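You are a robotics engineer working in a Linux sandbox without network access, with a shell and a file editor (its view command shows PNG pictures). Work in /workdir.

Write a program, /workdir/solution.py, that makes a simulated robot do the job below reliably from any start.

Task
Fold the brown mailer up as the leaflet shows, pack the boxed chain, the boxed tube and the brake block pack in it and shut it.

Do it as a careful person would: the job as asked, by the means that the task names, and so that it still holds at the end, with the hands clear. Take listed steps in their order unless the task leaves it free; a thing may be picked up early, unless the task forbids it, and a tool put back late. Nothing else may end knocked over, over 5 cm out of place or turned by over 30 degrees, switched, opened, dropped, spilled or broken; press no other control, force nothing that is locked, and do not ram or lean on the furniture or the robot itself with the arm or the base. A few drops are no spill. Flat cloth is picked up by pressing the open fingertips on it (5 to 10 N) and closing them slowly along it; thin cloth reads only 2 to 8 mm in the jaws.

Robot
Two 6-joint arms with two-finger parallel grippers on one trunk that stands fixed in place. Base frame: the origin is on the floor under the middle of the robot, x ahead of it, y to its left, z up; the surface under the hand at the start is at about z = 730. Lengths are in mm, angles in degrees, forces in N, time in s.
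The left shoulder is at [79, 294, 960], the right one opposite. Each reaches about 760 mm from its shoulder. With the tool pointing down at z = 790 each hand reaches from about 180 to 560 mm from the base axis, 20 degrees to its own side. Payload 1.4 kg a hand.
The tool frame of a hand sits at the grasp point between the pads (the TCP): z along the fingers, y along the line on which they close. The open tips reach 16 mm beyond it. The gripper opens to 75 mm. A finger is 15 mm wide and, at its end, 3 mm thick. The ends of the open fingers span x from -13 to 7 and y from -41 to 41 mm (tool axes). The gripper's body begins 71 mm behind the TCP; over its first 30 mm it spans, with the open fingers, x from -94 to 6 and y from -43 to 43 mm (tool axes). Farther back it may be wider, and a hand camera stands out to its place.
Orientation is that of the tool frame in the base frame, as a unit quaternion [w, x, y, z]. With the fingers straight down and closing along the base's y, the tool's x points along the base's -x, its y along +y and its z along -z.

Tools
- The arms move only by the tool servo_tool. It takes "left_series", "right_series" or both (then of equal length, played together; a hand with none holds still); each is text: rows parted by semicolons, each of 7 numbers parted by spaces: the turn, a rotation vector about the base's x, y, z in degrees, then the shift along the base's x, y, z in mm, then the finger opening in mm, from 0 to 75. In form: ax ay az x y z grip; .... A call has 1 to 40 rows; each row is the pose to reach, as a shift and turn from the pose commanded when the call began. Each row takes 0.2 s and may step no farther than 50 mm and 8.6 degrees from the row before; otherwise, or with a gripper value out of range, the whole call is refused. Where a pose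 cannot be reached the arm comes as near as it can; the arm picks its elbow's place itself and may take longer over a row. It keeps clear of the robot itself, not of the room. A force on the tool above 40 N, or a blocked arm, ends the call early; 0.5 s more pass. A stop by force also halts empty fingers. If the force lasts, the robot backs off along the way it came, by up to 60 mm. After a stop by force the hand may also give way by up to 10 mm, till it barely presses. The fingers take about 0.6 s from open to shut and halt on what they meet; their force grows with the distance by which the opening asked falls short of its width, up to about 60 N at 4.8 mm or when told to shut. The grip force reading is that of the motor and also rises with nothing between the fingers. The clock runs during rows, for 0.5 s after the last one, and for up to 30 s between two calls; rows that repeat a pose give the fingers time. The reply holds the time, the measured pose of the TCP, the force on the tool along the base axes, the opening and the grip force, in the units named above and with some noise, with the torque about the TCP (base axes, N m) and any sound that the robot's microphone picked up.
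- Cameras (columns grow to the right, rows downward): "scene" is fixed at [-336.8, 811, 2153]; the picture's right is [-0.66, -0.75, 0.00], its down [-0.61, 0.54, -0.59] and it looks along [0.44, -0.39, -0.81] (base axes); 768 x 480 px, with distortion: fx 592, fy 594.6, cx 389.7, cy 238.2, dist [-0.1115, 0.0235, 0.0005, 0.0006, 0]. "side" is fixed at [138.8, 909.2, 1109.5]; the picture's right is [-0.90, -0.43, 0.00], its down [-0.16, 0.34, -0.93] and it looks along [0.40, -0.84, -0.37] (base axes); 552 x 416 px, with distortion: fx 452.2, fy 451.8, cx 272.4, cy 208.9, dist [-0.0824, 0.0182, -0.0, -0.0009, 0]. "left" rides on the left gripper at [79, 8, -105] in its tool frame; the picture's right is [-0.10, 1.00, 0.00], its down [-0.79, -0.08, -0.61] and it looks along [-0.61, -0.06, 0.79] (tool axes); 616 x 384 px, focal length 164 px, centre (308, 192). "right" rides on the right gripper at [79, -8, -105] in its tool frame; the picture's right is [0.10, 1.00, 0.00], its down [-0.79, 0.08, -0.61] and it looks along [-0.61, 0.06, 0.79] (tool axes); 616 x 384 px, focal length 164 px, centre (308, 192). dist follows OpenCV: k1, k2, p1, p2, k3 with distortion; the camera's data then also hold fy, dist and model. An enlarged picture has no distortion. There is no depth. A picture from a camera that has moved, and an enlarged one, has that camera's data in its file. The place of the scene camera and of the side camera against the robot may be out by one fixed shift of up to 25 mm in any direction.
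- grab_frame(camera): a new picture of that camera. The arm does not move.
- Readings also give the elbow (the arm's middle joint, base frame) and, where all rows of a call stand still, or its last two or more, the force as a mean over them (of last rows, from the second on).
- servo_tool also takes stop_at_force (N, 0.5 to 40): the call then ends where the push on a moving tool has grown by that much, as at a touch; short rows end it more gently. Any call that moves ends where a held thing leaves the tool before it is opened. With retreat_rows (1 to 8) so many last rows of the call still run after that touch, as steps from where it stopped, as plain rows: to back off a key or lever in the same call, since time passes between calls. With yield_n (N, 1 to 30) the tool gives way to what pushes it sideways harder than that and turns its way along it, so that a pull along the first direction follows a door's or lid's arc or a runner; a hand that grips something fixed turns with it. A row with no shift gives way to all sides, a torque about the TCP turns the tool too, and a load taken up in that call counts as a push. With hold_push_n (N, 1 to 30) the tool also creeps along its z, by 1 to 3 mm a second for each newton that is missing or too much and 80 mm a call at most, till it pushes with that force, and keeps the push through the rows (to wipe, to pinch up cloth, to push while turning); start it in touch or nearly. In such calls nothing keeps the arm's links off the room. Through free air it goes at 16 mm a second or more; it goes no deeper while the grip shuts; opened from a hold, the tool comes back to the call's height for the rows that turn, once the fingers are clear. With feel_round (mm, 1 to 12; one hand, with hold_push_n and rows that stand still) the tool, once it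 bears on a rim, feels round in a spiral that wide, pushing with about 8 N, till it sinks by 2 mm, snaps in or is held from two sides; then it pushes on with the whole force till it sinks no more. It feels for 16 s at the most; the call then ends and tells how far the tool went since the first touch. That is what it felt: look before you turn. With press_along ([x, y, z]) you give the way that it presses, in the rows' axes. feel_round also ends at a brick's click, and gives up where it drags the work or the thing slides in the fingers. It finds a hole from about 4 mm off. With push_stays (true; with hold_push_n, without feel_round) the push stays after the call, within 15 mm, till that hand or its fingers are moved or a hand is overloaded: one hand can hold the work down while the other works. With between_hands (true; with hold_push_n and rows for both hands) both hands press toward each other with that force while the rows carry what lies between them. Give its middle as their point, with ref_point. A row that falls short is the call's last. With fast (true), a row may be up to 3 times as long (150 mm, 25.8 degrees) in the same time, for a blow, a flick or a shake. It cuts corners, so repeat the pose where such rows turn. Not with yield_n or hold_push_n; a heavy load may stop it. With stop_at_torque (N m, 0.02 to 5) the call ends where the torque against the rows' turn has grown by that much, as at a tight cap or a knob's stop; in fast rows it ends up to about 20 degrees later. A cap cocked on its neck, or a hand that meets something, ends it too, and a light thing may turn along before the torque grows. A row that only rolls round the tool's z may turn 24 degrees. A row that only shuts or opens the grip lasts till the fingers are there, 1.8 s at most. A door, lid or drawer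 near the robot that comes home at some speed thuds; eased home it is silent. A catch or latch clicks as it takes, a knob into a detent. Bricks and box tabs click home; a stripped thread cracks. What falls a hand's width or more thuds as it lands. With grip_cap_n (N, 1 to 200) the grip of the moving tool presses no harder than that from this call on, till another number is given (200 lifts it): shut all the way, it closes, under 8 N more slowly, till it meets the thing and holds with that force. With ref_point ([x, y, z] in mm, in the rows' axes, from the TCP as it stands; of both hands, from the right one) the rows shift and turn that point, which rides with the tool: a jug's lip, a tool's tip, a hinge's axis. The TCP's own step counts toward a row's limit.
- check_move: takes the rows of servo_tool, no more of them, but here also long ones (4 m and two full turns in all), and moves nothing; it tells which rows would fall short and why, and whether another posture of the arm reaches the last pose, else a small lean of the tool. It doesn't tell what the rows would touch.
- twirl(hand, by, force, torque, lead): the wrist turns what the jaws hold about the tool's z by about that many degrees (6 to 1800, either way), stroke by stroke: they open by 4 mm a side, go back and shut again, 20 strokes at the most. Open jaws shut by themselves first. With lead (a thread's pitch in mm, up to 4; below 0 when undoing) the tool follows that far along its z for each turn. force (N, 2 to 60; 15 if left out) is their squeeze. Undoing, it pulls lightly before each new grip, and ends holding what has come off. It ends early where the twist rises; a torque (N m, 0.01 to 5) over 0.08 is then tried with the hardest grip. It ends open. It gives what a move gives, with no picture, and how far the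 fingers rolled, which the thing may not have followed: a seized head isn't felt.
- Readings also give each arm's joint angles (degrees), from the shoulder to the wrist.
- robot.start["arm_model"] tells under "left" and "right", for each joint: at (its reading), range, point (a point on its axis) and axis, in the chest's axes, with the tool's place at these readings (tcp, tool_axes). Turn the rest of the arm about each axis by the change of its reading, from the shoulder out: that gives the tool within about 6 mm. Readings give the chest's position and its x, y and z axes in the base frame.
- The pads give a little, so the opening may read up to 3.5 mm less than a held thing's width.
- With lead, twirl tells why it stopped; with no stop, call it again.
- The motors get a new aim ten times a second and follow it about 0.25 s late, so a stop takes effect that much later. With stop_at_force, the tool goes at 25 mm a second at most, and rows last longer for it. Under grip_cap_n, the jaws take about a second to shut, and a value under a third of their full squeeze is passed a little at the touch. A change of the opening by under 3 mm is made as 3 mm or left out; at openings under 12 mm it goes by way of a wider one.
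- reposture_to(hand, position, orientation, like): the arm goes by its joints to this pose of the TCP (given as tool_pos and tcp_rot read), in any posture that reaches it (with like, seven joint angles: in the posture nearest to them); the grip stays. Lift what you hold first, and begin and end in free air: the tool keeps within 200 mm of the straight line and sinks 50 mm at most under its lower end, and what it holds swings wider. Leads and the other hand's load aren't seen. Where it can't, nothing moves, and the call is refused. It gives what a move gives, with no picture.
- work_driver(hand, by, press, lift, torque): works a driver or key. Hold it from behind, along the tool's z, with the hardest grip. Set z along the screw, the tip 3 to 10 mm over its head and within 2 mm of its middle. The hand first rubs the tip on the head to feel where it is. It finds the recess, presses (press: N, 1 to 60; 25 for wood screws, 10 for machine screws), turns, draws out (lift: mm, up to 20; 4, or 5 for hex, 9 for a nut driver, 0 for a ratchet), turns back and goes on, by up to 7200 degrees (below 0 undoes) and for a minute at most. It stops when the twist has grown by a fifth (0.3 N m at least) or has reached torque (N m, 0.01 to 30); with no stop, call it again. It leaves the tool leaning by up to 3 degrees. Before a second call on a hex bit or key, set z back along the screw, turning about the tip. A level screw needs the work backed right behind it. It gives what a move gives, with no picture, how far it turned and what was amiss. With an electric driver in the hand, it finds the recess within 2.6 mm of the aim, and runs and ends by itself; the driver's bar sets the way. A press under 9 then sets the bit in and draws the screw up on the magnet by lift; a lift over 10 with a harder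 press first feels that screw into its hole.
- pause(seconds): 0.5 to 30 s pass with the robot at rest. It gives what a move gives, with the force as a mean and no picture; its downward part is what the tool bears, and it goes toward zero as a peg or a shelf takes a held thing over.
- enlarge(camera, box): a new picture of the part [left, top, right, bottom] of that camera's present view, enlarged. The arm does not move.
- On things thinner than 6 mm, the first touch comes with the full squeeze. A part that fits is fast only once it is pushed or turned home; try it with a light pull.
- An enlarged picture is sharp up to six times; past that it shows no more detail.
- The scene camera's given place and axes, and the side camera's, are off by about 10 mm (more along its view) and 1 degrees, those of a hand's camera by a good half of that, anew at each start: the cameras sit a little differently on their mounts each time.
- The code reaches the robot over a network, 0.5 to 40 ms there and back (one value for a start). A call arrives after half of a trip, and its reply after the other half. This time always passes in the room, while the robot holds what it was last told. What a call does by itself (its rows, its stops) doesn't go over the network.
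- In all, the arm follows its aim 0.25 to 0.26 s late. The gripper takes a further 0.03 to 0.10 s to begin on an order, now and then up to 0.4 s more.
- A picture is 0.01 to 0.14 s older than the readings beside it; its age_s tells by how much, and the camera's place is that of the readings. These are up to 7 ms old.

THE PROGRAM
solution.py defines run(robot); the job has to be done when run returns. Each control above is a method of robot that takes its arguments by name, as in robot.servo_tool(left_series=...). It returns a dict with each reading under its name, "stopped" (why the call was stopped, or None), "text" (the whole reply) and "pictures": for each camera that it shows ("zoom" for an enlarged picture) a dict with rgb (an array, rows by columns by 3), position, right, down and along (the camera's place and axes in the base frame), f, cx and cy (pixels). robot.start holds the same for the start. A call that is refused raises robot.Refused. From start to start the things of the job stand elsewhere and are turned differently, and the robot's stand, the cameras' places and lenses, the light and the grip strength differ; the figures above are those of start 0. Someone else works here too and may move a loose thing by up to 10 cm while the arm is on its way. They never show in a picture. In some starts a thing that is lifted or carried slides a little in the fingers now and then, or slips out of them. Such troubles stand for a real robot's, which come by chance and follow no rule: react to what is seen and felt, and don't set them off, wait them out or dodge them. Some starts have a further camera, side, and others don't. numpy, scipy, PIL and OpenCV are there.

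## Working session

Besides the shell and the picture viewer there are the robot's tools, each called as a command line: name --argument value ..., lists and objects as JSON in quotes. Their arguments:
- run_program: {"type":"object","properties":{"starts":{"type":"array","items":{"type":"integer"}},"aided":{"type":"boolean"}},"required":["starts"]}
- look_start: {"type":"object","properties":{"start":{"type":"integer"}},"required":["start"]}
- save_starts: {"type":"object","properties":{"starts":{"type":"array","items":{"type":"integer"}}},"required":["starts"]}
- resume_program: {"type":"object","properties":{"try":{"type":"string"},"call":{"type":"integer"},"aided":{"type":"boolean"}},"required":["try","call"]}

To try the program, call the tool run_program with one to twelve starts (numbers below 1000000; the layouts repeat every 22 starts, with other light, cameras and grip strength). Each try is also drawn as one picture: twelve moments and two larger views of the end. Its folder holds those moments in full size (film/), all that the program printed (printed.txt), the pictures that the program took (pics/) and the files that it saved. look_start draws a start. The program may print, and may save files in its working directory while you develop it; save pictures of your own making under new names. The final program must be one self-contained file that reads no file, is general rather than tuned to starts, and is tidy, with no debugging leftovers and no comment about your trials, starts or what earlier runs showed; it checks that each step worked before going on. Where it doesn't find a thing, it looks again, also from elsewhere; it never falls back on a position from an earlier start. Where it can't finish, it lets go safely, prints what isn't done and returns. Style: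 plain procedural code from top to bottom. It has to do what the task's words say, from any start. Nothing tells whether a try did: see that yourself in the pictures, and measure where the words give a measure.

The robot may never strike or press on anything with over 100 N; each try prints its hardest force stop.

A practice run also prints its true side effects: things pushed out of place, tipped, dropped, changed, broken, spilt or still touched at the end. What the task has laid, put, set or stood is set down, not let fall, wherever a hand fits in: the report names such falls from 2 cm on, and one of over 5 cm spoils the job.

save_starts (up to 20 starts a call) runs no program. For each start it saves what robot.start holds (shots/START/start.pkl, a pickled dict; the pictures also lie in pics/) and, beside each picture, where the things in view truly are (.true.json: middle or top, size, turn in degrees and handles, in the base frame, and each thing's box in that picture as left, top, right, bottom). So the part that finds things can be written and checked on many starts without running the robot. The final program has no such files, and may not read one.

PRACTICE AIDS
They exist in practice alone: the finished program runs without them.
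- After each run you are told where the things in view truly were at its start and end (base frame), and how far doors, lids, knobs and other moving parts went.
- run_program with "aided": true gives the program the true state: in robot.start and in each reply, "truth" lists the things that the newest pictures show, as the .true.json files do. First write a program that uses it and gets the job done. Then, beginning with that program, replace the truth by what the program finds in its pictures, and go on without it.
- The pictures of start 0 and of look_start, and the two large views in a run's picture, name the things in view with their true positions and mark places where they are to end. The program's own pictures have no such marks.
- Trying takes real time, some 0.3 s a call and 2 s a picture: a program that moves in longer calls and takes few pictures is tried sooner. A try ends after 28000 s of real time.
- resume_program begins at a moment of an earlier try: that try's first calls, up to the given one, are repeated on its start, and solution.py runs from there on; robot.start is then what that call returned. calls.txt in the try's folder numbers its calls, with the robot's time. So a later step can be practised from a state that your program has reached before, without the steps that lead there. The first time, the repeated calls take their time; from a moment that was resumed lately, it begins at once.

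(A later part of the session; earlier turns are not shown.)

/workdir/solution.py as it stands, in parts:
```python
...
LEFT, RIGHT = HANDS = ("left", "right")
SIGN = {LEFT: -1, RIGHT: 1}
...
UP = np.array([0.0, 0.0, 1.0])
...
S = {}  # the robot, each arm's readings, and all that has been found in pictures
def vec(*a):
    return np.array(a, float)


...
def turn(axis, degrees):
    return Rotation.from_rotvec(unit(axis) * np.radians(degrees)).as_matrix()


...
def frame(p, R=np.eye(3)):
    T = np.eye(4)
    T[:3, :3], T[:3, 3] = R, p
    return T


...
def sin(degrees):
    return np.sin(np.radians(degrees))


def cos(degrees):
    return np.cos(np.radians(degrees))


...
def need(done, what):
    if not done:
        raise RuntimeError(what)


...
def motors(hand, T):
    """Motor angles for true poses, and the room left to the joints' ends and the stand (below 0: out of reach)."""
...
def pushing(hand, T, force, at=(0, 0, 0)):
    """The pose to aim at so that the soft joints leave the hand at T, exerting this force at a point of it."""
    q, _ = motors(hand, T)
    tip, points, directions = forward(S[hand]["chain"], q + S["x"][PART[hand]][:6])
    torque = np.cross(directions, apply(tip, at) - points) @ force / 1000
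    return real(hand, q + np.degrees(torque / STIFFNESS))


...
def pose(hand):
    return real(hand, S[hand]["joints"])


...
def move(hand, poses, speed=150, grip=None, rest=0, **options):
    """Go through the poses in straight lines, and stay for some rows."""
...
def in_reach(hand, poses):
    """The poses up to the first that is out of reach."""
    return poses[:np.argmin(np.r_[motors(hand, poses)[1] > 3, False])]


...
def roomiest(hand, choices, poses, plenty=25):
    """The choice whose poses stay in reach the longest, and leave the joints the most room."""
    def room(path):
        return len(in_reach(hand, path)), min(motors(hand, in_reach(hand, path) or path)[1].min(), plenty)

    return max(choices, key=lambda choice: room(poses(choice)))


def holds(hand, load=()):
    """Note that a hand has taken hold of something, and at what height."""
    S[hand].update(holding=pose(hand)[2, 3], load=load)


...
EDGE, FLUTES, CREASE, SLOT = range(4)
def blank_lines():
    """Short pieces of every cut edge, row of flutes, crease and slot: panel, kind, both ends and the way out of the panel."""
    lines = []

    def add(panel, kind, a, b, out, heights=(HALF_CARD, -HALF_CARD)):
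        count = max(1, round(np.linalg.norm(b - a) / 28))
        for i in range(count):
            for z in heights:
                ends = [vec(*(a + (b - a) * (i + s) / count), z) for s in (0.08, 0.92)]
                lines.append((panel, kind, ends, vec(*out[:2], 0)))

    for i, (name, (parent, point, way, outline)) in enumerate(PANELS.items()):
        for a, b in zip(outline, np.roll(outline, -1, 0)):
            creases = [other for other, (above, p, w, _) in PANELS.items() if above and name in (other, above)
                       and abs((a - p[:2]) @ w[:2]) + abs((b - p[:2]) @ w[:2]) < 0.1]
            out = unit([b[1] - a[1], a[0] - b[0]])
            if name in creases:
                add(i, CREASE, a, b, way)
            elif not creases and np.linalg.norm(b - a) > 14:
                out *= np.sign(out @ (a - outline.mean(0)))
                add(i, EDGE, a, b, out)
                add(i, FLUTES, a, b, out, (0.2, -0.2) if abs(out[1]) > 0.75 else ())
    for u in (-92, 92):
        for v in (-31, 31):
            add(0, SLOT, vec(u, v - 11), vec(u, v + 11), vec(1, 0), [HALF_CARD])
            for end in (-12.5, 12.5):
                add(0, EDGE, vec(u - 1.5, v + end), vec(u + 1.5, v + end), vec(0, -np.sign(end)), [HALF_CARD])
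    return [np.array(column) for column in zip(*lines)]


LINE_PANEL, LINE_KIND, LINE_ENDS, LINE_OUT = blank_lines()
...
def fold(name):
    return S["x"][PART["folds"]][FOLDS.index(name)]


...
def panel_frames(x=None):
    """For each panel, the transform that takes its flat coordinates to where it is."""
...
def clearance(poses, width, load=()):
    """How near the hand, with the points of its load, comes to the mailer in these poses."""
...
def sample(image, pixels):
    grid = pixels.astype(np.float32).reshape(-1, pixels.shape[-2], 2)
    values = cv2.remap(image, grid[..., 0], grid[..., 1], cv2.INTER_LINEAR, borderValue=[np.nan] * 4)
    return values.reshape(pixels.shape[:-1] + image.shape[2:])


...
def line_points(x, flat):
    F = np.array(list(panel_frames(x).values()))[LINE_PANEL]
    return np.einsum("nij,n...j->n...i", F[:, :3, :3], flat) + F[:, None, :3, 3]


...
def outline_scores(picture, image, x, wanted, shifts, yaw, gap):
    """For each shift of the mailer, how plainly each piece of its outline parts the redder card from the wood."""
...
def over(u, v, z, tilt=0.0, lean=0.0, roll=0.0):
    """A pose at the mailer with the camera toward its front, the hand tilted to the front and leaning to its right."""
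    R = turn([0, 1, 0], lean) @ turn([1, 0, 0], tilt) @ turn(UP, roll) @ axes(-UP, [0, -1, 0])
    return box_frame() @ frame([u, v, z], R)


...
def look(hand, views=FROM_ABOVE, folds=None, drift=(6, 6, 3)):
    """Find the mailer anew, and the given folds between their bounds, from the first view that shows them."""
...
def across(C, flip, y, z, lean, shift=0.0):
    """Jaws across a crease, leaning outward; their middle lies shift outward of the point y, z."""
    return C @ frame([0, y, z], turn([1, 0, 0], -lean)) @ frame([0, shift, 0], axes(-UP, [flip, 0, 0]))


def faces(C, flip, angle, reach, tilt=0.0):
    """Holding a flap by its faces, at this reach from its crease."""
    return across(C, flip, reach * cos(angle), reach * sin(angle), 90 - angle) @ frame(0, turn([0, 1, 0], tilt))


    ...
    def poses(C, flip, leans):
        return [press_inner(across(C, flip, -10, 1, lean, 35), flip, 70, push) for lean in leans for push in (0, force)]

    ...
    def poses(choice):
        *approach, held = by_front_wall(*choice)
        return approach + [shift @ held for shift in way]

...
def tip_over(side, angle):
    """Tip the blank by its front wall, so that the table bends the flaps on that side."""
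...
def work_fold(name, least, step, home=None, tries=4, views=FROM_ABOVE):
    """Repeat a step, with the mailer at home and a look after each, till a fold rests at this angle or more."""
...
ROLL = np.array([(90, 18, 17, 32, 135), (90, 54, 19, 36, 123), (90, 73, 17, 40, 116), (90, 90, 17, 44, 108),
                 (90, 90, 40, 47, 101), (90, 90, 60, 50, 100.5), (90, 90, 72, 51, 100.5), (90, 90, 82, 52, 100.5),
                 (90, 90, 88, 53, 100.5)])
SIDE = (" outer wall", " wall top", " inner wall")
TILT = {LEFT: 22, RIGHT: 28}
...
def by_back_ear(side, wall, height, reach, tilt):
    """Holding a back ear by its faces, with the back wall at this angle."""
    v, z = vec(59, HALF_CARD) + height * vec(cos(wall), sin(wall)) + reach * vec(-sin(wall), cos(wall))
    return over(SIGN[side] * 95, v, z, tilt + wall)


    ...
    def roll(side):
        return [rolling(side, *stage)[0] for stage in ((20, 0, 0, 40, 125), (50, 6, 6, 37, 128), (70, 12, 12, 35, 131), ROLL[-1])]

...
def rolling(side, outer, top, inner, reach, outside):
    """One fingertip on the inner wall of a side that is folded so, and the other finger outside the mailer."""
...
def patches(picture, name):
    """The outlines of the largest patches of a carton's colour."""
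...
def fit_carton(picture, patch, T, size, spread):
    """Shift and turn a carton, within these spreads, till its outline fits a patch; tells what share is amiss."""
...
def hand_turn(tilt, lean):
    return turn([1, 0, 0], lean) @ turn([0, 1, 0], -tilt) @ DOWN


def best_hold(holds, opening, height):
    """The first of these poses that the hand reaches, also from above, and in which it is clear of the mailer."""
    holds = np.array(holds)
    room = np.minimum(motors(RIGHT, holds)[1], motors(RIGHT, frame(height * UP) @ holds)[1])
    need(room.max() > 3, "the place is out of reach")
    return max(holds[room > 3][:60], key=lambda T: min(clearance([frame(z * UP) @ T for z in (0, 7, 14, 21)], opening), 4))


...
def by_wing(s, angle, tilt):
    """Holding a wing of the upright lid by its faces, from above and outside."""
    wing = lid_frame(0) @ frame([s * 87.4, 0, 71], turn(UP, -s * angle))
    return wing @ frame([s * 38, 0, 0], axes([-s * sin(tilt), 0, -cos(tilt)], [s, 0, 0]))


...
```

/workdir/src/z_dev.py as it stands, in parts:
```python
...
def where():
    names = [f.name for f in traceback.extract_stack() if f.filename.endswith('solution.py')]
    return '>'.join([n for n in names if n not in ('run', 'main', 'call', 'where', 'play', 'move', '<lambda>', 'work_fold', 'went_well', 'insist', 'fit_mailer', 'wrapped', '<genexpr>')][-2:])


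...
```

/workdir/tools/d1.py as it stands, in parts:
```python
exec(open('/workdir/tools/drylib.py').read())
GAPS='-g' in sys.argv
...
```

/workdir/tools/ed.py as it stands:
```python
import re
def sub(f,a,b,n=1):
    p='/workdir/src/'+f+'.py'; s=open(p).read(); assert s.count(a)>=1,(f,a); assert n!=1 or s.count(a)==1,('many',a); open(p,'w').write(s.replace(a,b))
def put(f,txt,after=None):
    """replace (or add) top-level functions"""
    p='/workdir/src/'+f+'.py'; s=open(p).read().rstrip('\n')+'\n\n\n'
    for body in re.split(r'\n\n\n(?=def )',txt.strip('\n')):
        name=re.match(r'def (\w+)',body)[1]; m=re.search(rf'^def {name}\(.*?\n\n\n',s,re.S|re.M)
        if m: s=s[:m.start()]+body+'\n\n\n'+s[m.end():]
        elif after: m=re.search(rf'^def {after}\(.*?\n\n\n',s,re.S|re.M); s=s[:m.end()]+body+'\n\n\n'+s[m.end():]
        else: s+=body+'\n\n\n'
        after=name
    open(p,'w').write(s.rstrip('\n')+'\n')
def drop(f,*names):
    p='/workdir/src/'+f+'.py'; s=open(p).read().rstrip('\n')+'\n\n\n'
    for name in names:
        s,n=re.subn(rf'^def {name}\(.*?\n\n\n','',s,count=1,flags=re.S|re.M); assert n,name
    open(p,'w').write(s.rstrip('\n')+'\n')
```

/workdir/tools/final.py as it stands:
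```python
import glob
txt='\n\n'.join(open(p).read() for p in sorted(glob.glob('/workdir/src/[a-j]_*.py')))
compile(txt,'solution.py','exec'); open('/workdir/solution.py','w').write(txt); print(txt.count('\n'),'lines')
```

```bash
cd /workdir && awk 'length>120{print FILENAME":"FNR": "$0}' src/[a-j]_*.py; cp solution.py /tmp/before_wrap.py
```

```text
src/b_arm.py:194:     """Joint angles from a pose up to a height above the table: straight up as far as that goes, then by the shoulder."""
src/c_blank.py:37:     """Short pieces of every cut edge, row of flutes, crease and slot: panel, kind, both ends and the way out of the panel."""
src/d_see.py:148:     ridge = gaussian_filter1d(profile[..., 0] - np.nanmean(profile[..., 0], 1, keepdims=True), 3.5, 1, order=2, truncate=3.5)
src/d_see.py:205:     rims = (line_points(x, LINE_ENDS + LINE_OUT[:, None]) - line_points(x, LINE_ENDS))[:, 0, 2] * (LINE_KIND == EDGE) > 0.7
src/d_see.py:213:     lighter, redder = np.moveaxis(sample(smooth, pixels.mean(2) + inward) - sample(smooth, pixels.mean(2) - inward), -1, 0)
src/d_see.py:214:     return np.where((lighter > 0.12) & (redder < 0.04), np.nan, np.tanh(redder / 0.05))  # wood in shade is as red as card
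src/d_see.py:222:     scores = np.array([np.nansum(outline_scores(picture, image, S["x"], wanted, shifts, yaw, 13) - 0.3, 1) for yaw in yaws])
src/d_see.py:242:     return min(matched.sum() / (len(matched) + 6) - 0.45, (np.nansum(outline) + 2) / (np.isfinite(outline).sum() + 3) - 0.5)
src/f_crease.py:8:     return panel_frames()[parent] @ frame(point + s * np.abs(way[[1, 0, 2]]), np.column_stack([np.cross(way, UP), way, UP]))
src/f_crease.py:28:     return [across(C, flip, 60 + k * sin(lean), 3 + k * cos(lean), lean, -18) for k in (45, 0)] + [faces(C, flip, 98, 40)]
src/f_crease.py:209:     path = in_reach(LEFT, poses(roomiest(LEFT, product((fold("front wall"), 90), (0, -20, 20), (30, -30), (1, -1)), poses)))
src/f_crease.py:285:     move(LEFT, [pushing(LEFT, frame([x, 0, 0]) @ T, vec(push, 0, -14)) for x, push in ((0, 0), (0, 6), (way, 6))], speed=50, rest=2)
src/f_crease.py:346:         need(work_fold(side + " outer wall", 18, lambda attempt: tip_over(side, 65), home), f"the {side} side does not come up")
src/g_walls.py:21:         return [rolling(side, *stage)[0] for stage in ((20, 0, 0, 40, 125), (50, 6, 6, 37, 128), (70, 12, 12, 35, 131), ROLL[-1])]
src/g_walls.py:23:     return {LEFT: [by_back_ear(LEFT, 0, 46, 64, -8), by_back_ear(LEFT, 62, 38, 35, -8), over(-93, 5, 8, 44), *roll(LEFT)],
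src/g_walls.py:117:     return over(SIGN[side] * (u + width / 2), -22, max(point[1], 4), TILT[side] - 10 * far, 0, 30 * far * (side == LEFT)), width
src/g_walls.py:137:     look(side, [(SIGN[side] * 80, -30, 125, TILT[side])], dict(zip([side + part for part in SIDE], [(0, 92), (0, 60), (0, 60)])))
src/h_pack.py:110:     return max(holds[room > 3][:60], key=lambda T: min(clearance([frame(z * UP) @ T for z in (0, 7, 14, 21)], opening), 4))
src/h_pack.py:118:     return best_hold([T @ frame([along, 0, max(height - 14, 4 + width / 2 * sin(abs(lean)), 6)], turn(UP, end) @ hand_turn(tilt, lean))
src/h_pack.py:225:     fits = [fit_carton(picture, patch, pose(RIGHT) @ held, size, vec(8, 1, 4, 5, 8, 2)) for patch in patches(picture, name)]
src/i_lid.py:53:     tilt = next((t for t in range(68, 48, -4) if motors(LEFT, [by_wing(s, a, t) @ frame([0, 0, -25]) for a in angles])[1].min() > 4), 48)
src/i_lid.py:85:     stages = [(lid, now - 8, 44, 10, 20, 0), (lid + nod, now + 19, 44, 10, 20, 1.5), (lid + nod / 2, now + 38, 44, 8, 14, 3),
```

```bash
cd /workdir && cat > /tmp/e.py <<'EOF'
import sys; sys.path.insert(0,'/workdir/tools')
from ed import *
sub('b_arm','"""Joint angles from a pose up to a height above the table: straight up as far as that goes, then by the shoulder."""',
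 '"""Joint angles from a pose to a height above the table: straight up as far as that goes, then by the shoulder."""')
sub('c_blank','"""Short pieces of every cut edge, row of flutes, crease and slot: panel, kind, both ends and the way out of the panel."""',
 '"""Short pieces of every cut edge, row of flutes, crease and slot: panel, kind, both ends and the way outward."""')
sub('c_blank','for i, (name, (parent, point, way, outline)) in enumerate','for i, (name, (_, _, way, outline)) in enumerate')
sub('d_see','''    ridge = gaussian_filter1d(profile[..., 0] - np.nanmean(profile[..., 0], 1, keepdims=True), 3.5, 1, order=2, truncate=3.5)
''','''    shade = profile[..., 0] - np.nanmean(profile[..., 0], 1, keepdims=True)
    ridge = gaussian_filter1d(shade, 3.5, 1, order=2, truncate=3.5)
''')
sub('d_see','''    rims = (line_points(x, LINE_ENDS + LINE_OUT[:, None]) - line_points(x, LINE_ENDS))[:, 0, 2] * (LINE_KIND == EDGE) > 0.7
''','''    outward = line_points(x, LINE_ENDS + LINE_OUT[:, None]) - line_points(x, LINE_ENDS)
    rims = (LINE_KIND == EDGE) & (outward[:, 0, 2] > 0.7)
''')
sub('d_see','''    lighter, redder = np.moveaxis(sample(smooth, pixels.mean(2) + inward) - sample(smooth, pixels.mean(2) - inward), -1, 0)
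    return np.where((lighter > 0.12) & (redder < 0.04), np.nan, np.tanh(redder / 0.05))  # wood in shade is as red as card
''','''    inner, outer = (sample(smooth, pixels.mean(2) + s * inward) for s in (1, -1))
    lighter, redder = np.moveaxis(inner - outer, -1, 0)
    shaded = (lighter > 0.12) & (redder < 0.04)  # wood in shade is as red as card
    return np.where(shaded, np.nan, np.tanh(redder / 0.05))
''')
sub('d_see','''    scores = np.array([np.nansum(outline_scores(picture, image, S["x"], wanted, shifts, yaw, 13) - 0.3, 1) for yaw in yaws])
''','''    scores = np.array([np.nansum(outline_scores(picture, image, S["x"], wanted, shifts, yaw, 13) - 0.3, 1)
                       for yaw in yaws])
''')
sub('d_see','''    return min(matched.sum() / (len(matched) + 6) - 0.45, (np.nansum(outline) + 2) / (np.isfinite(outline).sum() + 3) - 0.5)
''','''    parted = (np.nansum(outline) + 2) / (np.isfinite(outline).sum() + 3)
    return min(matched.sum() / (len(matched) + 6) - 0.45, parted - 0.5)
''')
sub('f_crease','''    return panel_frames()[parent] @ frame(point + s * np.abs(way[[1, 0, 2]]), np.column_stack([np.cross(way, UP), way, UP]))
''','''    along = np.cross(way, UP)
    return panel_frames()[parent] @ frame(point + s * np.abs(along), np.column_stack([along, way, UP]))
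''')
sub('f_crease','''    return [across(C, flip, 60 + k * sin(lean), 3 + k * cos(lean), lean, -18) for k in (45, 0)] + [faces(C, flip, 98, 40)]
''','''    way_in = [across(C, flip, 60 + k * sin(lean), 3 + k * cos(lean), lean, -18) for k in (45, 0)]
    return way_in + [faces(C, flip, 98, 40)]
''')
sub('f_crease','''    path = in_reach(LEFT, poses(roomiest(LEFT, product((fold("front wall"), 90), (0, -20, 20), (30, -30), (1, -1)), poses)))
''','''    choices = product((fold("front wall"), 90), (0, -20, 20), (30, -30), (1, -1))
    path = in_reach(LEFT, poses(roomiest(LEFT, choices, poses)))
''')
sub('f_crease','''    move(LEFT, [pushing(LEFT, frame([x, 0, 0]) @ T, vec(push, 0, -14)) for x, push in ((0, 0), (0, 6), (way, 6))], speed=50, rest=2)
''','''    slide = [pushing(LEFT, frame([x, 0, 0]) @ T, vec(push, 0, -14)) for x, push in ((0, 0), (0, 6), (way, 6))]
    move(LEFT, slide, speed=50, rest=2)
''')
sub('f_crease','''        need(work_fold(side + " outer wall", 18, lambda attempt: tip_over(side, 65), home), f"the {side} side does not come up")
''','''        need(work_fold(side + " outer wall", 18, lambda attempt: tip_over(side, 65), home),
             f"the {side} side does not come up")
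''')
sub('g_walls','''        return [rolling(side, *stage)[0] for stage in ((20, 0, 0, 40, 125), (50, 6, 6, 37, 128), (70, 12, 12, 35, 131), ROLL[-1])]
''','''        stages = (20, 0, 0, 40, 125), (50, 6, 6, 37, 128), (70, 12, 12, 35, 131), ROLL[-1]
        return [rolling(side, *stage)[0] for stage in stages]
''')
sub('g_walls','''    return {LEFT: [by_back_ear(LEFT, 0, 46, 64, -8), by_back_ear(LEFT, 62, 38, 35, -8), over(-93, 5, 8, 44), *roll(LEFT)],
            RIGHT: [by_back_ear(RIGHT, 65, 34, 43, -34), *roll(RIGHT)]}
''','''    at_left_ears = [by_back_ear(LEFT, 0, 46, 64, -8), by_back_ear(LEFT, 62, 38, 35, -8), over(-93, 5, 8, 44)]
    return {LEFT: at_left_ears + roll(LEFT), RIGHT: [by_back_ear(RIGHT, 65, 34, 43, -34)] + roll(RIGHT)}
''')
sub('g_walls','''    return over(SIGN[side] * (u + width / 2), -22, max(point[1], 4), TILT[side] - 10 * far, 0, 30 * far * (side == LEFT)), width
''','''    tilt, roll = TILT[side] - 10 * far, 30 * far * (side == LEFT)
    return over(SIGN[side] * (u + width / 2), -22, max(point[1], 4), tilt, 0, roll), width
''')
sub('g_walls','''    look(side, [(SIGN[side] * 80, -30, 125, TILT[side])], dict(zip([side + part for part in SIDE], [(0, 92), (0, 60), (0, 60)])))
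''','''    folds = {side + part: (0, most) for part, most in zip(SIDE, (92, 60, 60))}
    look(side, [(SIGN[side] * 80, -30, 125, TILT[side])], folds)
''')
sub('h_pack','''    return max(holds[room > 3][:60], key=lambda T: min(clearance([frame(z * UP) @ T for z in (0, 7, 14, 21)], opening), 4))
''','''    return max(poses[room > 3][:60],
               key=lambda T: min(clearance([frame(z * UP) @ T for z in (0, 7, 14, 21)], opening), 4))
''')
sub('h_pack','def best_hold(holds, opening, height)','def best_hold(poses, opening, height)')
sub('h_pack','''    holds = np.array(holds)
    room = np.minimum(motors(RIGHT, holds)[1], motors(RIGHT, frame(height * UP) @ holds)[1])
''','''    poses = np.array(poses)
    room = np.minimum(motors(RIGHT, poses)[1], motors(RIGHT, frame(height * UP) @ poses)[1])
''')
sub('h_pack','''    return best_hold([T @ frame([along, 0, max(height - 14, 4 + width / 2 * sin(abs(lean)), 6)], turn(UP, end) @ hand_turn(tilt, lean))
                      for end, tilt, lean, along in choices], width + 8, 40)
''','''
    def grip(end, tilt, lean, along):
        z = max(height - 14, 4 + width / 2 * sin(abs(lean)), 6)
        return T @ frame([along, 0, z], turn(UP, end) @ hand_turn(tilt, lean))

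    return best_hold([grip(*choice) for choice in choices], width + 8, 40)
''')
sub('h_pack','''    fits = [fit_carton(picture, patch, pose(RIGHT) @ held, size, vec(8, 1, 4, 5, 8, 2)) for patch in patches(picture, name)]
''','''    fits = [fit_carton(picture, patch, pose(RIGHT) @ held, size, vec(8, 1, 4, 5, 8, 2))
            for patch in patches(picture, name)]
''')
sub('i_lid','''    tilt = next((t for t in range(68, 48, -4) if motors(LEFT, [by_wing(s, a, t) @ frame([0, 0, -25]) for a in angles])[1].min() > 4), 48)
''','''    tilt = next((t for t in range(68, 48, -4)
                 if motors(LEFT, [by_wing(s, a, t) @ frame([0, 0, -25]) for a in angles])[1].min() > 4), 48)
''')
sub('i_lid','''    stages = [(lid, now - 8, 44, 10, 20, 0), (lid + nod, now + 19, 44, 10, 20, 1.5), (lid + nod / 2, now + 38, 44, 8, 14, 3),
              (0, top, 43, 6, 2, 4)]
''','''    stages = [(lid, now - 8, 44, 10, 20, 0), (lid + nod, now + 19, 44, 10, 20, 1.5),
              (lid + nod / 2, now + 38, 44, 8, 14, 3), (0, top, 43, 6, 2, 4)]
''')
EOF
python3 /tmp/e.py && python3 tools/final.py && awk 'length>120{print FILENAME":"FNR": "$0}' src/[a-j]_*.py; python3 -c "import solution"; cp -r src old/src_096; head -30 solution.py
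```

```text
1939 lines
"""Fold the mailer up, pack the three cartons in it and shut it.

The hands' cameras fit a model of the blank to their pictures, which gives its place, its folds and the arms' errors.
Folded card springs back, so each flap is held folded too far, and looked at, till it rests at the angle it needs.
"""
import contextlib
import re
from itertools import product

import numpy as np
import cv2
from scipy.ndimage import gaussian_filter1d, minimum_filter
from scipy.optimize import least_squares
from scipy.spatial.transform import Rotation

LEFT, RIGHT = HANDS = ("left", "right")
SIGN = {LEFT: -1, RIGHT: 1}
TABLE = 730.0
TIP = np.array([0.0, 0.0, 16.0])
UP = np.array([0.0, 0.0, 1.0])
DOWN = np.diag([-1.0, 1.0, -1.0])
S = {}  # the robot, each arm's readings, and all that has been found in pictures


def vec(*a):
    return np.array(a, float)


def unit(a):
    return np.asarray(a, float) / np.linalg.norm(a)
```

run_program --starts '[69,71,72,73,74,78,83,84,85,86,66,67]' --aided false

```text
start 69: the program ran to its end; ended at 1124 s after 504 calls; force stops 0; side effects: none; picture: runs/096_start69/film.png
truly, at the start (base frame, mm): brown mailer middle [404.0, -5.0, 731.0], turned -103.0 degrees; boxed chain middle [444.0, -348.0, 749.0], turned 108.0 degrees; brown mailer inside top [408.0, -6.0, 733.0], turned -103.0 degrees; boxed tube middle [366.0, -371.0, 755.0], turned 105.0 degrees; brake block pack middle [517.0, -326.0, 748.0], turned 107.0 degrees; brown mailer front wall middle [317.0, 15.0, 731.0], turned to 0.0 degrees (shut 90.0, open 0.0); bicycle spares board middle [443.0, -348.0, 734.0], turned 107.0 degrees; brown mailer right front ear middle [290.0, -103.0, 731.0], turned to -0.0 degrees (shut 90.0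, open 0.0); brown mailer left front ear middle [346.0, 133.0, 731.0], turned to -0.0 degrees (shut 90.0, open 0.0); brown mailer right inner wall middle [359.0, -196.0, 731.0], turned to 0.0 degrees (shut 90.0, open 0.0); brown mailer right wall top middle [366.0, -164.0, 731.0], turned to 0.0 degrees (shut 90.0, open 0.0); brown mailer right outer wall middle [374.0, -131.0, 731.0], turned to -0.0 degrees (shut 90.0, open 0.0); brown mailer left outer wall middle [434.0, 120.0, 731.0], turned to -0.0 degrees (shut 90.0, open 0.0); brown mailer left wall top middle [441.0, 153.0, 731.0], turned to 0.0 degrees (shut 90.0, open 0.0); brown mailer right back ear middle [462.0, -144.0, 731.0], turned to 0.0 degrees (shut 90.0, open 0.0); brown mailer back wall middle [491.0, -26.0, 731.0], turned to -0.0 degrees (shut 90.0, open 0.0)
truly, at the end (base frame, mm): brown mailer middle [432.0, 157.0, 731.0], turned -114.0 degrees; boxed chain middle [430.0, 161.0, 743.0], turned 157.0 degrees; brown mailer inside top [435.0, 155.0, 733.0], turned -114.0 degrees; boxed tube middle [408.0, 106.0, 749.0], turned 156.0 degrees; brake block pack middle [455.0, 212.0, 742.0], turned 156.0 degrees; bicycle spares board middle [443.0, -348.0, 734.0], turned 107.0 degrees; brown mailer left front ear middle [440.0, 257.0, 761.0], turned to 89.5 degrees (shut 90.0, open 0.0); brown mailer left wall top middle [470.0, 244.0, 793.0], turned to 81.7 degrees (shut 90.0, open 0.0); brown mailer left outer wall middle [472.0, 247.0, 762.0], turned to 89.6 degrees (shut 90.0, open 0.0); brown mailer left lid wing middle [467.0, 237.0, 768.0], turned to 89.0 degrees (shut 90.0, open 0.0); brown mailer left inner wall middle [469.0, 240.0, 763.0], turned to 97.6 degrees (shut 90.0, open 0.0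); brown mailer front wall middle [377.0, 181.0, 762.0], turned to 89.2 degrees (shut 90.0, open 0.0); brown mailer tuck flap middle [380.0, 180.0, 761.0], turned to 88.5 degrees (shut 90.0, open 0.0); brown mailer left back ear middle [500.0, 231.0, 760.0], turned to 89.5 degrees (shut 90.0, open 0.0); brown mailer lid middle [432.0, 157.0, 790.0], turned to 91.1 degrees (shut 90.0, open 0.0); brown mailer back wall middle [485.0, 133.0, 762.0], turned to 91.2 degrees (shut 90.0, open 0.0)
truly, parts that move: brown mailer front wall turns from 90 (shut) to 0 (open) degrees: 0 at the start, 0 to 130.9 on the way, 89.2 at the end; brown mailer right front ear turns from 90 (shut) to 0 (open) degrees: -0 at the start, -0.3 to 151.7 on the way, 89.5 at the end; brown mailer left front ear turns from 90 (shut) to 0 (open) degrees: -0 at the start, -0.3 to 147.2 on the way, 89.5 at the end; brown mailer right inner wall turns from 90 (shut) to 0 (open) degrees: 0 at the start, 0 to 106.3 on the way, 98.4 at the end; brown mailer right wall top turns from 90 (shut) to 0 (open) degrees: 0 at the start, 0 to 98.3 on the way, 80.8 at the end; brown mailer right outer wall turns from 90 (shut) to 0 (open) degrees: -0 at the start, -0 to 90.4 on the way, 89.6 at the end; brown mailer left outer wall turns from 90 (shut) to 0 (open) degrees: -0 at the start, -0 to 90.4 on the way, 89.6 at the end; brown mailer left wall top turns from 90 (shut) to 0 (open) degrees: 0 at the start, 0 to 99.6 on the way, 81.7 at the end
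solution.py:675: RuntimeWarning: Mean of empty slice
  shade = profile[..., 0] - np.nanmean(profile[..., 0], 1, keepdims=True)

start 71: the program ran to its end; ended at 1011 s after 464 calls; force stops 1, the hardest at 49 N; side effects: none; picture: runs/096_start71/film.png
truly, at the start (base frame, mm): brown mailer middle [418.0, 254.0, 731.0], turned -63.0 degrees; boxed chain middle [603.0, -150.0, 749.0], turned -103.0 degrees; brown mailer inside top [422.0, 256.0, 733.0], turned -63.0 degrees; boxed tube middle [683.0, -171.0, 755.0], turned -106.0 degrees; brake block pack middle [529.0, -132.0, 748.0], turned -104.0 degrees; brown mailer front wall middle [338.0, 214.0, 731.0], turned to 0.0 degrees (shut 90.0, open 0.0); brown mailer right front ear middle [394.0, 107.0, 731.0], turned to -0.0 degrees (shut 90.0, open 0.0); brown mailer right outer wall middle [476.0, 139.0, 731.0], turned to -0.0 degrees (shut 90.0, open 0.0); brown mailer right wall top middle [491.0, 109.0, 731.0], turned to 0.0 degrees (shut 90.0, open 0.0); brown mailer left front ear middle [285.0, 323.0, 731.0], turned to -0.0 degrees (shut 90.0, open 0.0); brown mailer right inner wall middle [506.0, 79.0, 731.0], turned to 0.0 degrees (shut 90.0, open 0.0); brown mailer back wall middle [498.0, 295.0, 731.0], turned to -0.0 degrees (shut 90.0, open 0.0); brown mailer left outer wall middle [360.0, 370.0, 731.0], turned to -0.0 degrees (shut 90.0, open 0.0); brown mailer right back ear middle [551.0, 186.0, 731.0], turned to 0.0 degrees (shut 90.0, open 0.0); brown mailer left wall top middle [345.0, 400.0, 731.0], turned to 0.0 degrees (shut 90.0, open 0.0); brown mailer left back ear middle [443.0, 402.0, 731.0], turned to 0.0 degrees (shut 90.0, open 0.0)
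truly, at the end (base frame, mm): brown mailer middle [416.0, 147.0, 731.0], turned -125.0 degrees; boxed chain middle [416.0, 144.0, 743.0], turned 146.0 degrees; brown mailer inside top [419.0, 144.0, 733.0], turned -125.0 degrees; boxed tube middle [448.0, 191.0, 749.0], turned 144.0 degrees; brake block pack middle [386.0, 95.0, 742.0], turned 147.0 degrees; brown mailer left front ear middle [443.0, 244.0, 761.0], turned to 89.5 degrees (shut 90.0, open 0.0); brown mailer left wall top middle [470.0, 225.0, 793.0], turned to 80.9 degrees (shut 90.0, open 0.0); brown mailer front wall middle [367.0, 180.0, 762.0], turned to 89.3 degrees (shut 90.0, open 0.0); brown mailer tuck flap middle [370.0, 179.0, 761.0], turned to 88.1 degrees (shut 90.0, open 0.0); brown mailer left lid wing middle [466.0, 218.0, 768.0], turned to 89.8 degrees (shut 90.0, open 0.0); brown mailer left outer wall middle [472.0, 228.0, 762.0], turned to 89.6 degrees (shut 90.0, open 0.0); brown mailer left inner wall middle [468.0, 222.0, 764.0], turned to 98.3 degrees (shut 90.0, open 0.0); brown mailer lid middle [416.0, 146.0, 790.0], turned to 91.5 degrees (shut 90.0, open 0.0); brown mailer left back ear middle [496.0, 207.0, 760.0], turned to 89.5 degrees (shut 90.0, open 0.0); brown mailer right front ear middle [335.0, 87.0, 761.0], turned to 89.5 degrees (shut 90.0, open 0.0); brown mailer right wall top middle [362.0, 68.0, 793.0], turned to 81.3 degrees (shut 90.0, open 0.0)
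truly, parts that move: brown mailer front wall turns from 90 (shut) to 0 (open) degrees: 0 at the start, 0 to 127.8 on the way, 89.3 at the end; brown mailer right front ear turns from 90 (shut) to 0 (open) degrees: -0 at the start, -0.3 to 150.2 on the way, 89.5 at the end; brown mailer right outer wall turns from 90 (shut) to 0 (open) degrees: -0 at the start, -0 to 90.4 on the way, 89.6 at the end; brown mailer right wall top turns from 90 (shut) to 0 (open) degrees: 0 at the start, -0.1 to 98.9 on the way, 81.3 at the end; brown mailer left front ear turns from 90 (shut) to 0 (open) degrees: -0 at the start, -0.4 to 148.6 on the way, 89.5 at the end; brown mailer right inner wall turns from 90 (shut) to 0 (open) degrees: 0 at the start, 0 to 105.9 on the way, 97.9 at the end; brown mailer back wall turns from 90 (shut) to 0 (open) degrees: -0 at the start, -0.2 to 91.3 on the way, 90.8 at the end; brown mailer left outer wall turns from 90 (shut) to 0 (open) degrees: -0 at the start, -0 to 90.4 on the way, 89.6 at the end
solution.py:675: RuntimeWarning: Mean of empty slice
  shade = profile[..., 0] - np.nanmean(profile[..., 0], 1, keepdims=True)

start 72: the program ran to its end; ended at 611 s after 291 calls; force stops 0; side effects: none; picture: runs/096_start72/film.png
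truly, at the start (base frame, mm): brown mailer middle [364.0, 220.0, 731.0], turned -120.0 degrees; boxed chain middle [337.0, -208.0, 749.0], turned 155.0 degrees; brown mailer inside top [367.0, 218.0, 733.0], turned -120.0 degrees; boxed tube middle [301.0, -282.0, 755.0], turned 152.0 degrees; brake block pack middle [370.0, -139.0, 748.0], turned 154.0 degrees; brown mailer right outer wall middle [299.0, 109.0, 731.0], turned to -0.0 degrees (shut 90.0, open 0.0); brown mailer right front ear middle [226.0, 160.0, 731.0], turned to -0.0 degrees (shut 90.0, open 0.0); brown mailer right wall top middle [282.0, 80.0, 731.0], turned to 0.0 degrees (shut 90.0, open 0.0); bicycle spares board middle [336.0, -210.0, 734.0], turned 154.0 degrees; brown mailer front wall middle [286.0, 265.0, 731.0], turned to 0.0 degrees (shut 90.0, open 0.0); brown mailer right inner wall middle [265.0, 51.0, 731.0], turned to 0.0 degrees (shut 90.0, open 0.0); brown mailer right back ear middle [379.0, 71.0, 731.0], turned to 0.0 degrees (shut 90.0, open 0.0); brown mailer back wall middle [441.0, 175.0, 731.0], turned to -0.0 degrees (shut 90.0, open 0.0); brown mailer right lid wing middle [463.0, 36.0, 731.0], turned to 0.0 degrees (shut 90.0, open 0.0); brown mailer left outer wall middle [429.0, 332.0, 731.0], turned to -0.0 degrees (shut 90.0, open 0.0); brown mailer left front ear middle [348.0, 369.0, 731.0], turned to -0.0 degrees (shut 90.0, open 0.0)
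truly, at the end (base frame, mm): brown mailer middle [318.0, 282.0, 756.0], turned -91.0 degrees; boxed chain middle [337.0, -208.0, 749.0], turned 155.0 degrees; brown mailer inside top [322.0, 282.0, 756.0], turned -91.0 degrees; boxed tube middle [301.0, -282.0, 755.0], turned 152.0 degrees; brake block pack middle [370.0, -139.0, 748.0], turned 154.0 degrees; brown mailer left front ear middle [299.0, 378.0, 803.0], turned to 88.9 degrees (shut 90.0, open 0.0); brown mailer left inner wall middle [343.0, 464.0, 802.0], turned to 1.1 degrees (shut 90.0, open 0.0); brown mailer left wall top middle [335.0, 436.0, 785.0], turned to 1.1 degrees (shut 90.0, open 0.0); brown mailer left outer wall middle [327.0, 407.0, 770.0], turned to 30.1 degrees (shut 90.0, open 0.0); brown mailer front wall middle [271.0, 283.0, 810.0], turned to 78.0 degrees (shut 90.0, open 0.0); brown mailer left back ear middle [403.0, 375.0, 758.0], turned to 89.2 degrees (shut 90.0, open 0.0); brown mailer right front ear middle [294.0, 188.0, 803.0], turned to 89.2 degrees (shut 90.0, open 0.0); brown mailer back wall middle [402.0, 280.0, 732.0], turned to 24.6 degrees (shut 90.0, open 0.0); brown mailer left lid wing middle [494.0, 387.0, 732.0], turned to 1.2 degrees (shut 90.0, open 0.0); bicycle spares board middle [336.0, -210.0, 734.0], turned 154.0 degrees; brown mailer right outer wall middle [321.0, 157.0, 770.0], turned to 30.6 degrees (shut 90.0, open 0.0)
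truly, parts that move: brown mailer right outer wall turns from 90 (shut) to 0 (open) degrees: -0 at the start, -0 to 62.1 on the way, 30.6 at the end; brown mailer right front ear turns from 90 (shut) to 0 (open) degrees: -0 at the start, -0.1 to 150.5 on the way, 89.2 at the end; brown mailer right wall top turns from 90 (shut) to 0 (open) degrees: 0 at the start, 0 to 1.3 on the way, 1 at the end; brown mailer front wall turns from 90 (shut) to 0 (open) degrees: 0 at the start, 0 to 131.3 on the way, 78 at the end; brown mailer right inner wall turns from 90 (shut) to 0 (open) degrees: 0 at the start, 0 to 1 on the way, 0.9 at the end; brown mailer right back ear turns from 90 (shut) to 0 (open) degrees: 0 at the start, 0 to 154.9 on the way, 92.4 at the end; brown mailer back wall turns from 90 (shut) to 0 (open) degrees: -0 at the start, -0.1 to 54 on the way, 24.6 at the end; brown mailer right lid wing turns from 90 (shut) to 0 (open) degrees: 0 at the start, 0 to 1.3 on the way, 1.2 at the end
setback: the front wall is out of reach
setback: the front wall is out of reach
setback: the front wall is out of reach
setback: the front wall is out of reach
setback: the front wall is out of reach
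setback: the right hand does not reach [312. 190. 841.]
setback: the right hand does not reach [312. 190. 841.]
Stopped: the right hand does not reach [312. 190. 841.]. Not done: stand the front and back walls up; lock the sides; pack the cartons; fold the lid's flaps; shut the lid.

start 73: the program ran to its end; ended at 1126 s after 501 calls; force stops 0; side effects: none; picture: runs/096_start73/film.png
truly, at the start (base frame, mm): brown mailer middle [472.0, 129.0, 731.0], turned 177.0 degrees; boxed chain middle [433.0, -281.0, 749.0], turned 98.0 degrees; brown mailer inside top [472.0, 125.0, 733.0], turned 177.0 degrees; boxed tube middle [352.0, -290.0, 755.0], turned 95.0 degrees; brake block pack middle [508.0, -272.0, 748.0], turned 97.0 degrees; brown mailer right wall top middle [309.0, 138.0, 731.0], turned to 0.0 degrees (shut 90.0, open 0.0); brown mailer right outer wall middle [343.0, 136.0, 731.0], turned to -0.0 degrees (shut 90.0, open 0.0); brown mailer right inner wall middle [276.0, 140.0, 731.0], turned to 0.0 degrees (shut 90.0, open 0.0); brown mailer right back ear middle [346.0, 48.0, 731.0], turned to 0.0 degrees (shut 90.0, open 0.0); bicycle spares board middle [431.0, -281.0, 734.0], turned 97.0 degrees; brown mailer right front ear middle [356.0, 224.0, 731.0], turned to -0.0 degrees (shut 90.0, open 0.0); brown mailer tuck flap middle [457.0, -132.0, 731.0], turned to -0.0 degrees (shut 90.0, open 0.0); brown mailer right lid wing middle [352.0, -43.0, 731.0], turned to 0.0 degrees (shut 90.0, open 0.0); brown mailer back wall middle [467.0, 39.0, 731.0], turned to -0.0 degrees (shut 90.0, open 0.0); brown mailer front wall middle [477.0, 218.0, 731.0], turned to 0.0 degrees (shut 90.0, open 0.0); brown mailer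 lid middle [462.0, -48.0, 731.0], turned to -0.0 degrees (shut 90.0, open 0.0)
truly, at the end (base frame, mm): brown mailer middle [436.0, 144.0, 731.0], turned -124.0 degrees; boxed chain middle [436.0, 147.0, 743.0], turned -34.0 degrees; brown mailer inside top [439.0, 142.0, 733.0], turned -124.0 degrees; boxed tube middle [402.0, 101.0, 749.0], turned -34.0 degrees; brake block pack middle [470.0, 192.0, 742.0], turned -35.0 degrees; bicycle spares board middle [431.0, -281.0, 734.0], turned 97.0 degrees; brown mailer left front ear middle [461.0, 242.0, 761.0], turned to 89.5 degrees (shut 90.0, open 0.0); brown mailer left wall top middle [489.0, 223.0, 793.0], turned to 80.7 degrees (shut 90.0, open 0.0); brown mailer front wall middle [386.0, 177.0, 762.0], turned to 89.2 degrees (shut 90.0, open 0.0); brown mailer tuck flap middle [389.0, 176.0, 761.0], turned to 88.5 degrees (shut 90.0, open 0.0); brown mailer left lid wing middle [484.0, 216.0, 768.0], turned to 91.3 degrees (shut 90.0, open 0.0); brown mailer left outer wall middle [490.0, 226.0, 762.0], turned to 89.6 degrees (shut 90.0, open 0.0); brown mailer left inner wall middle [486.0, 220.0, 764.0], turned to 98.6 degrees (shut 90.0, open 0.0); brown mailer lid middle [436.0, 144.0, 790.0], turned to 91.1 degrees (shut 90.0, open 0.0); brown mailer left back ear middle [515.0, 205.0, 760.0], turned to 89.5 degrees (shut 90.0, open 0.0); brown mailer right front ear middle [355.0, 84.0, 761.0], turned to 89.5 degrees (shut 90.0, open 0.0)
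truly, parts that move: brown mailer right wall top turns from 90 (shut) to 0 (open) degrees: 0 at the start, -0.1 to 99.1 on the way, 82.4 at the end; brown mailer right outer wall turns from 90 (shut) to 0 (open) degrees: -0 at the start, -0 to 90.3 on the way, 89.6 at the end; brown mailer right inner wall turns from 90 (shut) to 0 (open) degrees: 0 at the start, -0.1 to 98.8 on the way, 96.8 at the end; brown mailer right back ear turns from 90 (shut) to 0 (open) degrees: 0 at the start, 0 to 150.5 on the way, 89.5 at the end; brown mailer right front ear turns from 90 (shut) to 0 (open) degrees: -0 at the start, -0.6 to 149.4 on the way, 89.5 at the end; brown mailer tuck flap turns from 90 (shut) to 0 (open) degrees: -0 at the start, -0.4 to 119.6 on the way, 88.5 at the end; brown mailer right lid wing turns from 90 (shut) to 0 (open) degrees: 0 at the start, 0 to 156.8 on the way, 89.5 at the end; brown mailer back wall turns from 90 (shut) to 0 (open) degrees: -0 at the start, -0.1 to 91.3 on the way, 91.2 at the end

start 74: the program ran to its end; ended at 1147 s after 530 calls; force stops 1, the hardest at 43 N; side effects: none; picture: runs/096_start74/film.png
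truly, at the start (base frame, mm): brown mailer middle [297.0, 132.0, 731.0], turned -70.0 degrees; boxed chain middle [501.0, -251.0, 749.0], turned 74.0 degrees; brown mailer inside top [301.0, 134.0, 733.0], turned -70.0 degrees; boxed tube middle [422.0, -227.0, 755.0], turned 71.0 degrees; brake block pack middle [573.0, -273.0, 748.0], turned 73.0 degrees; brown mailer right outer wall middle [342.0, 11.0, 731.0], turned to -0.0 degrees (shut 90.0, open 0.0); brown mailer back wall middle [381.0, 164.0, 731.0], turned to -0.0 degrees (shut 90.0, open 0.0); brown mailer right back ear middle [422.0, 50.0, 731.0], turned to 0.0 degrees (shut 90.0, open 0.0); brown mailer front wall middle [213.0, 101.0, 731.0], turned to 0.0 degrees (shut 90.0, open 0.0); brown mailer right wall top middle [354.0, -20.0, 731.0], turned to 0.0 degrees (shut 90.0, open 0.0); brown mailer right front ear middle [257.0, -12.0, 731.0], turned to -0.0 degrees (shut 90.0, open 0.0); brown mailer right inner wall middle [365.0, -51.0, 731.0], turned to 0.0 degrees (shut 90.0, open 0.0); brown mailer lid middle [463.0, 194.0, 731.0], turned to -0.0 degrees (shut 90.0, open 0.0); brown mailer left outer wall middle [252.0, 253.0, 731.0], turned to -0.0 degrees (shut 90.0, open 0.0); brown mailer right lid wing middle [502.0, 92.0, 731.0], turned to 0.0 degrees (shut 90.0, open 0.0); brown mailer left back ear middle [337.0, 277.0, 731.0], turned to 0.0 degrees (shut 90.0, open 0.0)
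truly, at the end (base frame, mm): brown mailer middle [424.0, 142.0, 731.0], turned -117.0 degrees; boxed chain middle [424.0, 145.0, 743.0], turned -26.0 degrees; brown mailer inside top [428.0, 140.0, 733.0], turned -117.0 degrees; boxed tube middle [402.0, 94.0, 749.0], turned -26.0 degrees; brake block pack middle [454.0, 196.0, 742.0], turned -27.0 degrees; brown mailer left front ear middle [438.0, 242.0, 761.0], turned to 89.5 degrees (shut 90.0, open 0.0); brown mailer left wall top middle [467.0, 227.0, 793.0], turned to 81.2 degrees (shut 90.0, open 0.0); brown mailer left outer wall middle [469.0, 230.0, 762.0], turned to 89.6 degrees (shut 90.0, open 0.0); brown mailer left lid wing middle [464.0, 220.0, 768.0], turned to 89.8 degrees (shut 90.0, open 0.0); brown mailer left inner wall middle [466.0, 224.0, 764.0], turned to 98.1 degrees (shut 90.0, open 0.0); brown mailer front wall middle [371.0, 169.0, 762.0], turned to 89.2 degrees (shut 90.0, open 0.0); brown mailer tuck flap middle [374.0, 168.0, 761.0], turned to 88.5 degrees (shut 90.0, open 0.0); brown mailer left back ear middle [496.0, 213.0, 760.0], turned to 89.5 degrees (shut 90.0, open 0.0); brown mailer lid middle [425.0, 142.0, 790.0], turned to 91.1 degrees (shut 90.0, open 0.0); bicycle spares board middle [499.0, -250.0, 734.0], turned 73.0 degrees; brown mailer right front ear middle [352.0, 72.0, 761.0], turned to 89.5 degrees (shut 90.0, open 0.0)
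truly, parts that move: brown mailer right outer wall turns from 90 (shut) to 0 (open) degrees: -0 at the start, -0 to 90.4 on the way, 89.6 at the end; brown mailer back wall turns from 90 (shut) to 0 (open) degrees: -0 at the start, -0.1 to 91.3 on the way, 91.2 at the end; brown mailer right back ear turns from 90 (shut) to 0 (open) degrees: 0 at the start, 0 to 152.8 on the way, 89.5 at the end; brown mailer front wall turns from 90 (shut) to 0 (open) degrees: 0 at the start, 0 to 131.8 on the way, 89.2 at the end; brown mailer right wall top turns from 90 (shut) to 0 (open) degrees: 0 at the start, 0 to 98.7 on the way, 80.3 at the end; brown mailer right front ear turns from 90 (shut) to 0 (open) degrees: -0 at the start, -0.1 to 150 on the way, 89.5 at the end; brown mailer right inner wall turns from 90 (shut) to 0 (open) degrees: 0 at the start, 0 to 110.5 on the way, 98.9 at the end; brown mailer lid turns from 90 (shut) to 0 (open) degrees: -0 at the start, -2.3 to 91.1 on the way, 91.1 at the end
solution.py:675: RuntimeWarning: Mean of empty slice
  shade = profile[..., 0] - np.nanmean(profile[..., 0], 1, keepdims=True)

start 78: the program ran to its end; ended at 1258 s after 582 calls; force stops 1, the hardest at 43 N; side effects: none; picture: runs/096_start78/film.png
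truly, at the start (base frame, mm): brown mailer middle [353.0, 157.0, 731.0], turned -103.0 degrees; boxed chain middle [497.0, -308.0, 749.0], turned -67.0 degrees; brown mailer inside top [357.0, 156.0, 733.0], turned -103.0 degrees; boxed tube middle [574.0, -278.0, 755.0], turned -70.0 degrees; brake block pack middle [427.0, -336.0, 748.0], turned -68.0 degrees; brown mailer right outer wall middle [325.0, 32.0, 731.0], turned to -0.0 degrees (shut 90.0, open 0.0); brown mailer right wall top middle [317.0, -1.0, 731.0], turned to 0.0 degrees (shut 90.0, open 0.0); brown mailer right front ear middle [240.0, 59.0, 731.0], turned to -0.0 degrees (shut 90.0, open 0.0); brown mailer right back ear middle [412.0, 20.0, 731.0], turned to 0.0 degrees (shut 90.0, open 0.0); brown mailer right inner wall middle [310.0, -34.0, 731.0], turned to 0.0 degrees (shut 90.0, open 0.0); brown mailer front wall middle [266.0, 177.0, 731.0], turned to 0.0 degrees (shut 90.0, open 0.0); brown mailer back wall middle [441.0, 137.0, 731.0], turned to -0.0 degrees (shut 90.0, open 0.0); bicycle spares board middle [499.0, -307.0, 734.0], turned -68.0 degrees; brown mailer right lid wing middle [503.0, 11.0, 731.0], turned to 0.0 degrees (shut 90.0, open 0.0); brown mailer lid middle [526.0, 118.0, 731.0], turned to -0.0 degrees (shut 90.0, open 0.0); brown mailer left outer wall middle [382.0, 283.0, 731.0], turned to -0.0 degrees (shut 90.0, open 0.0)
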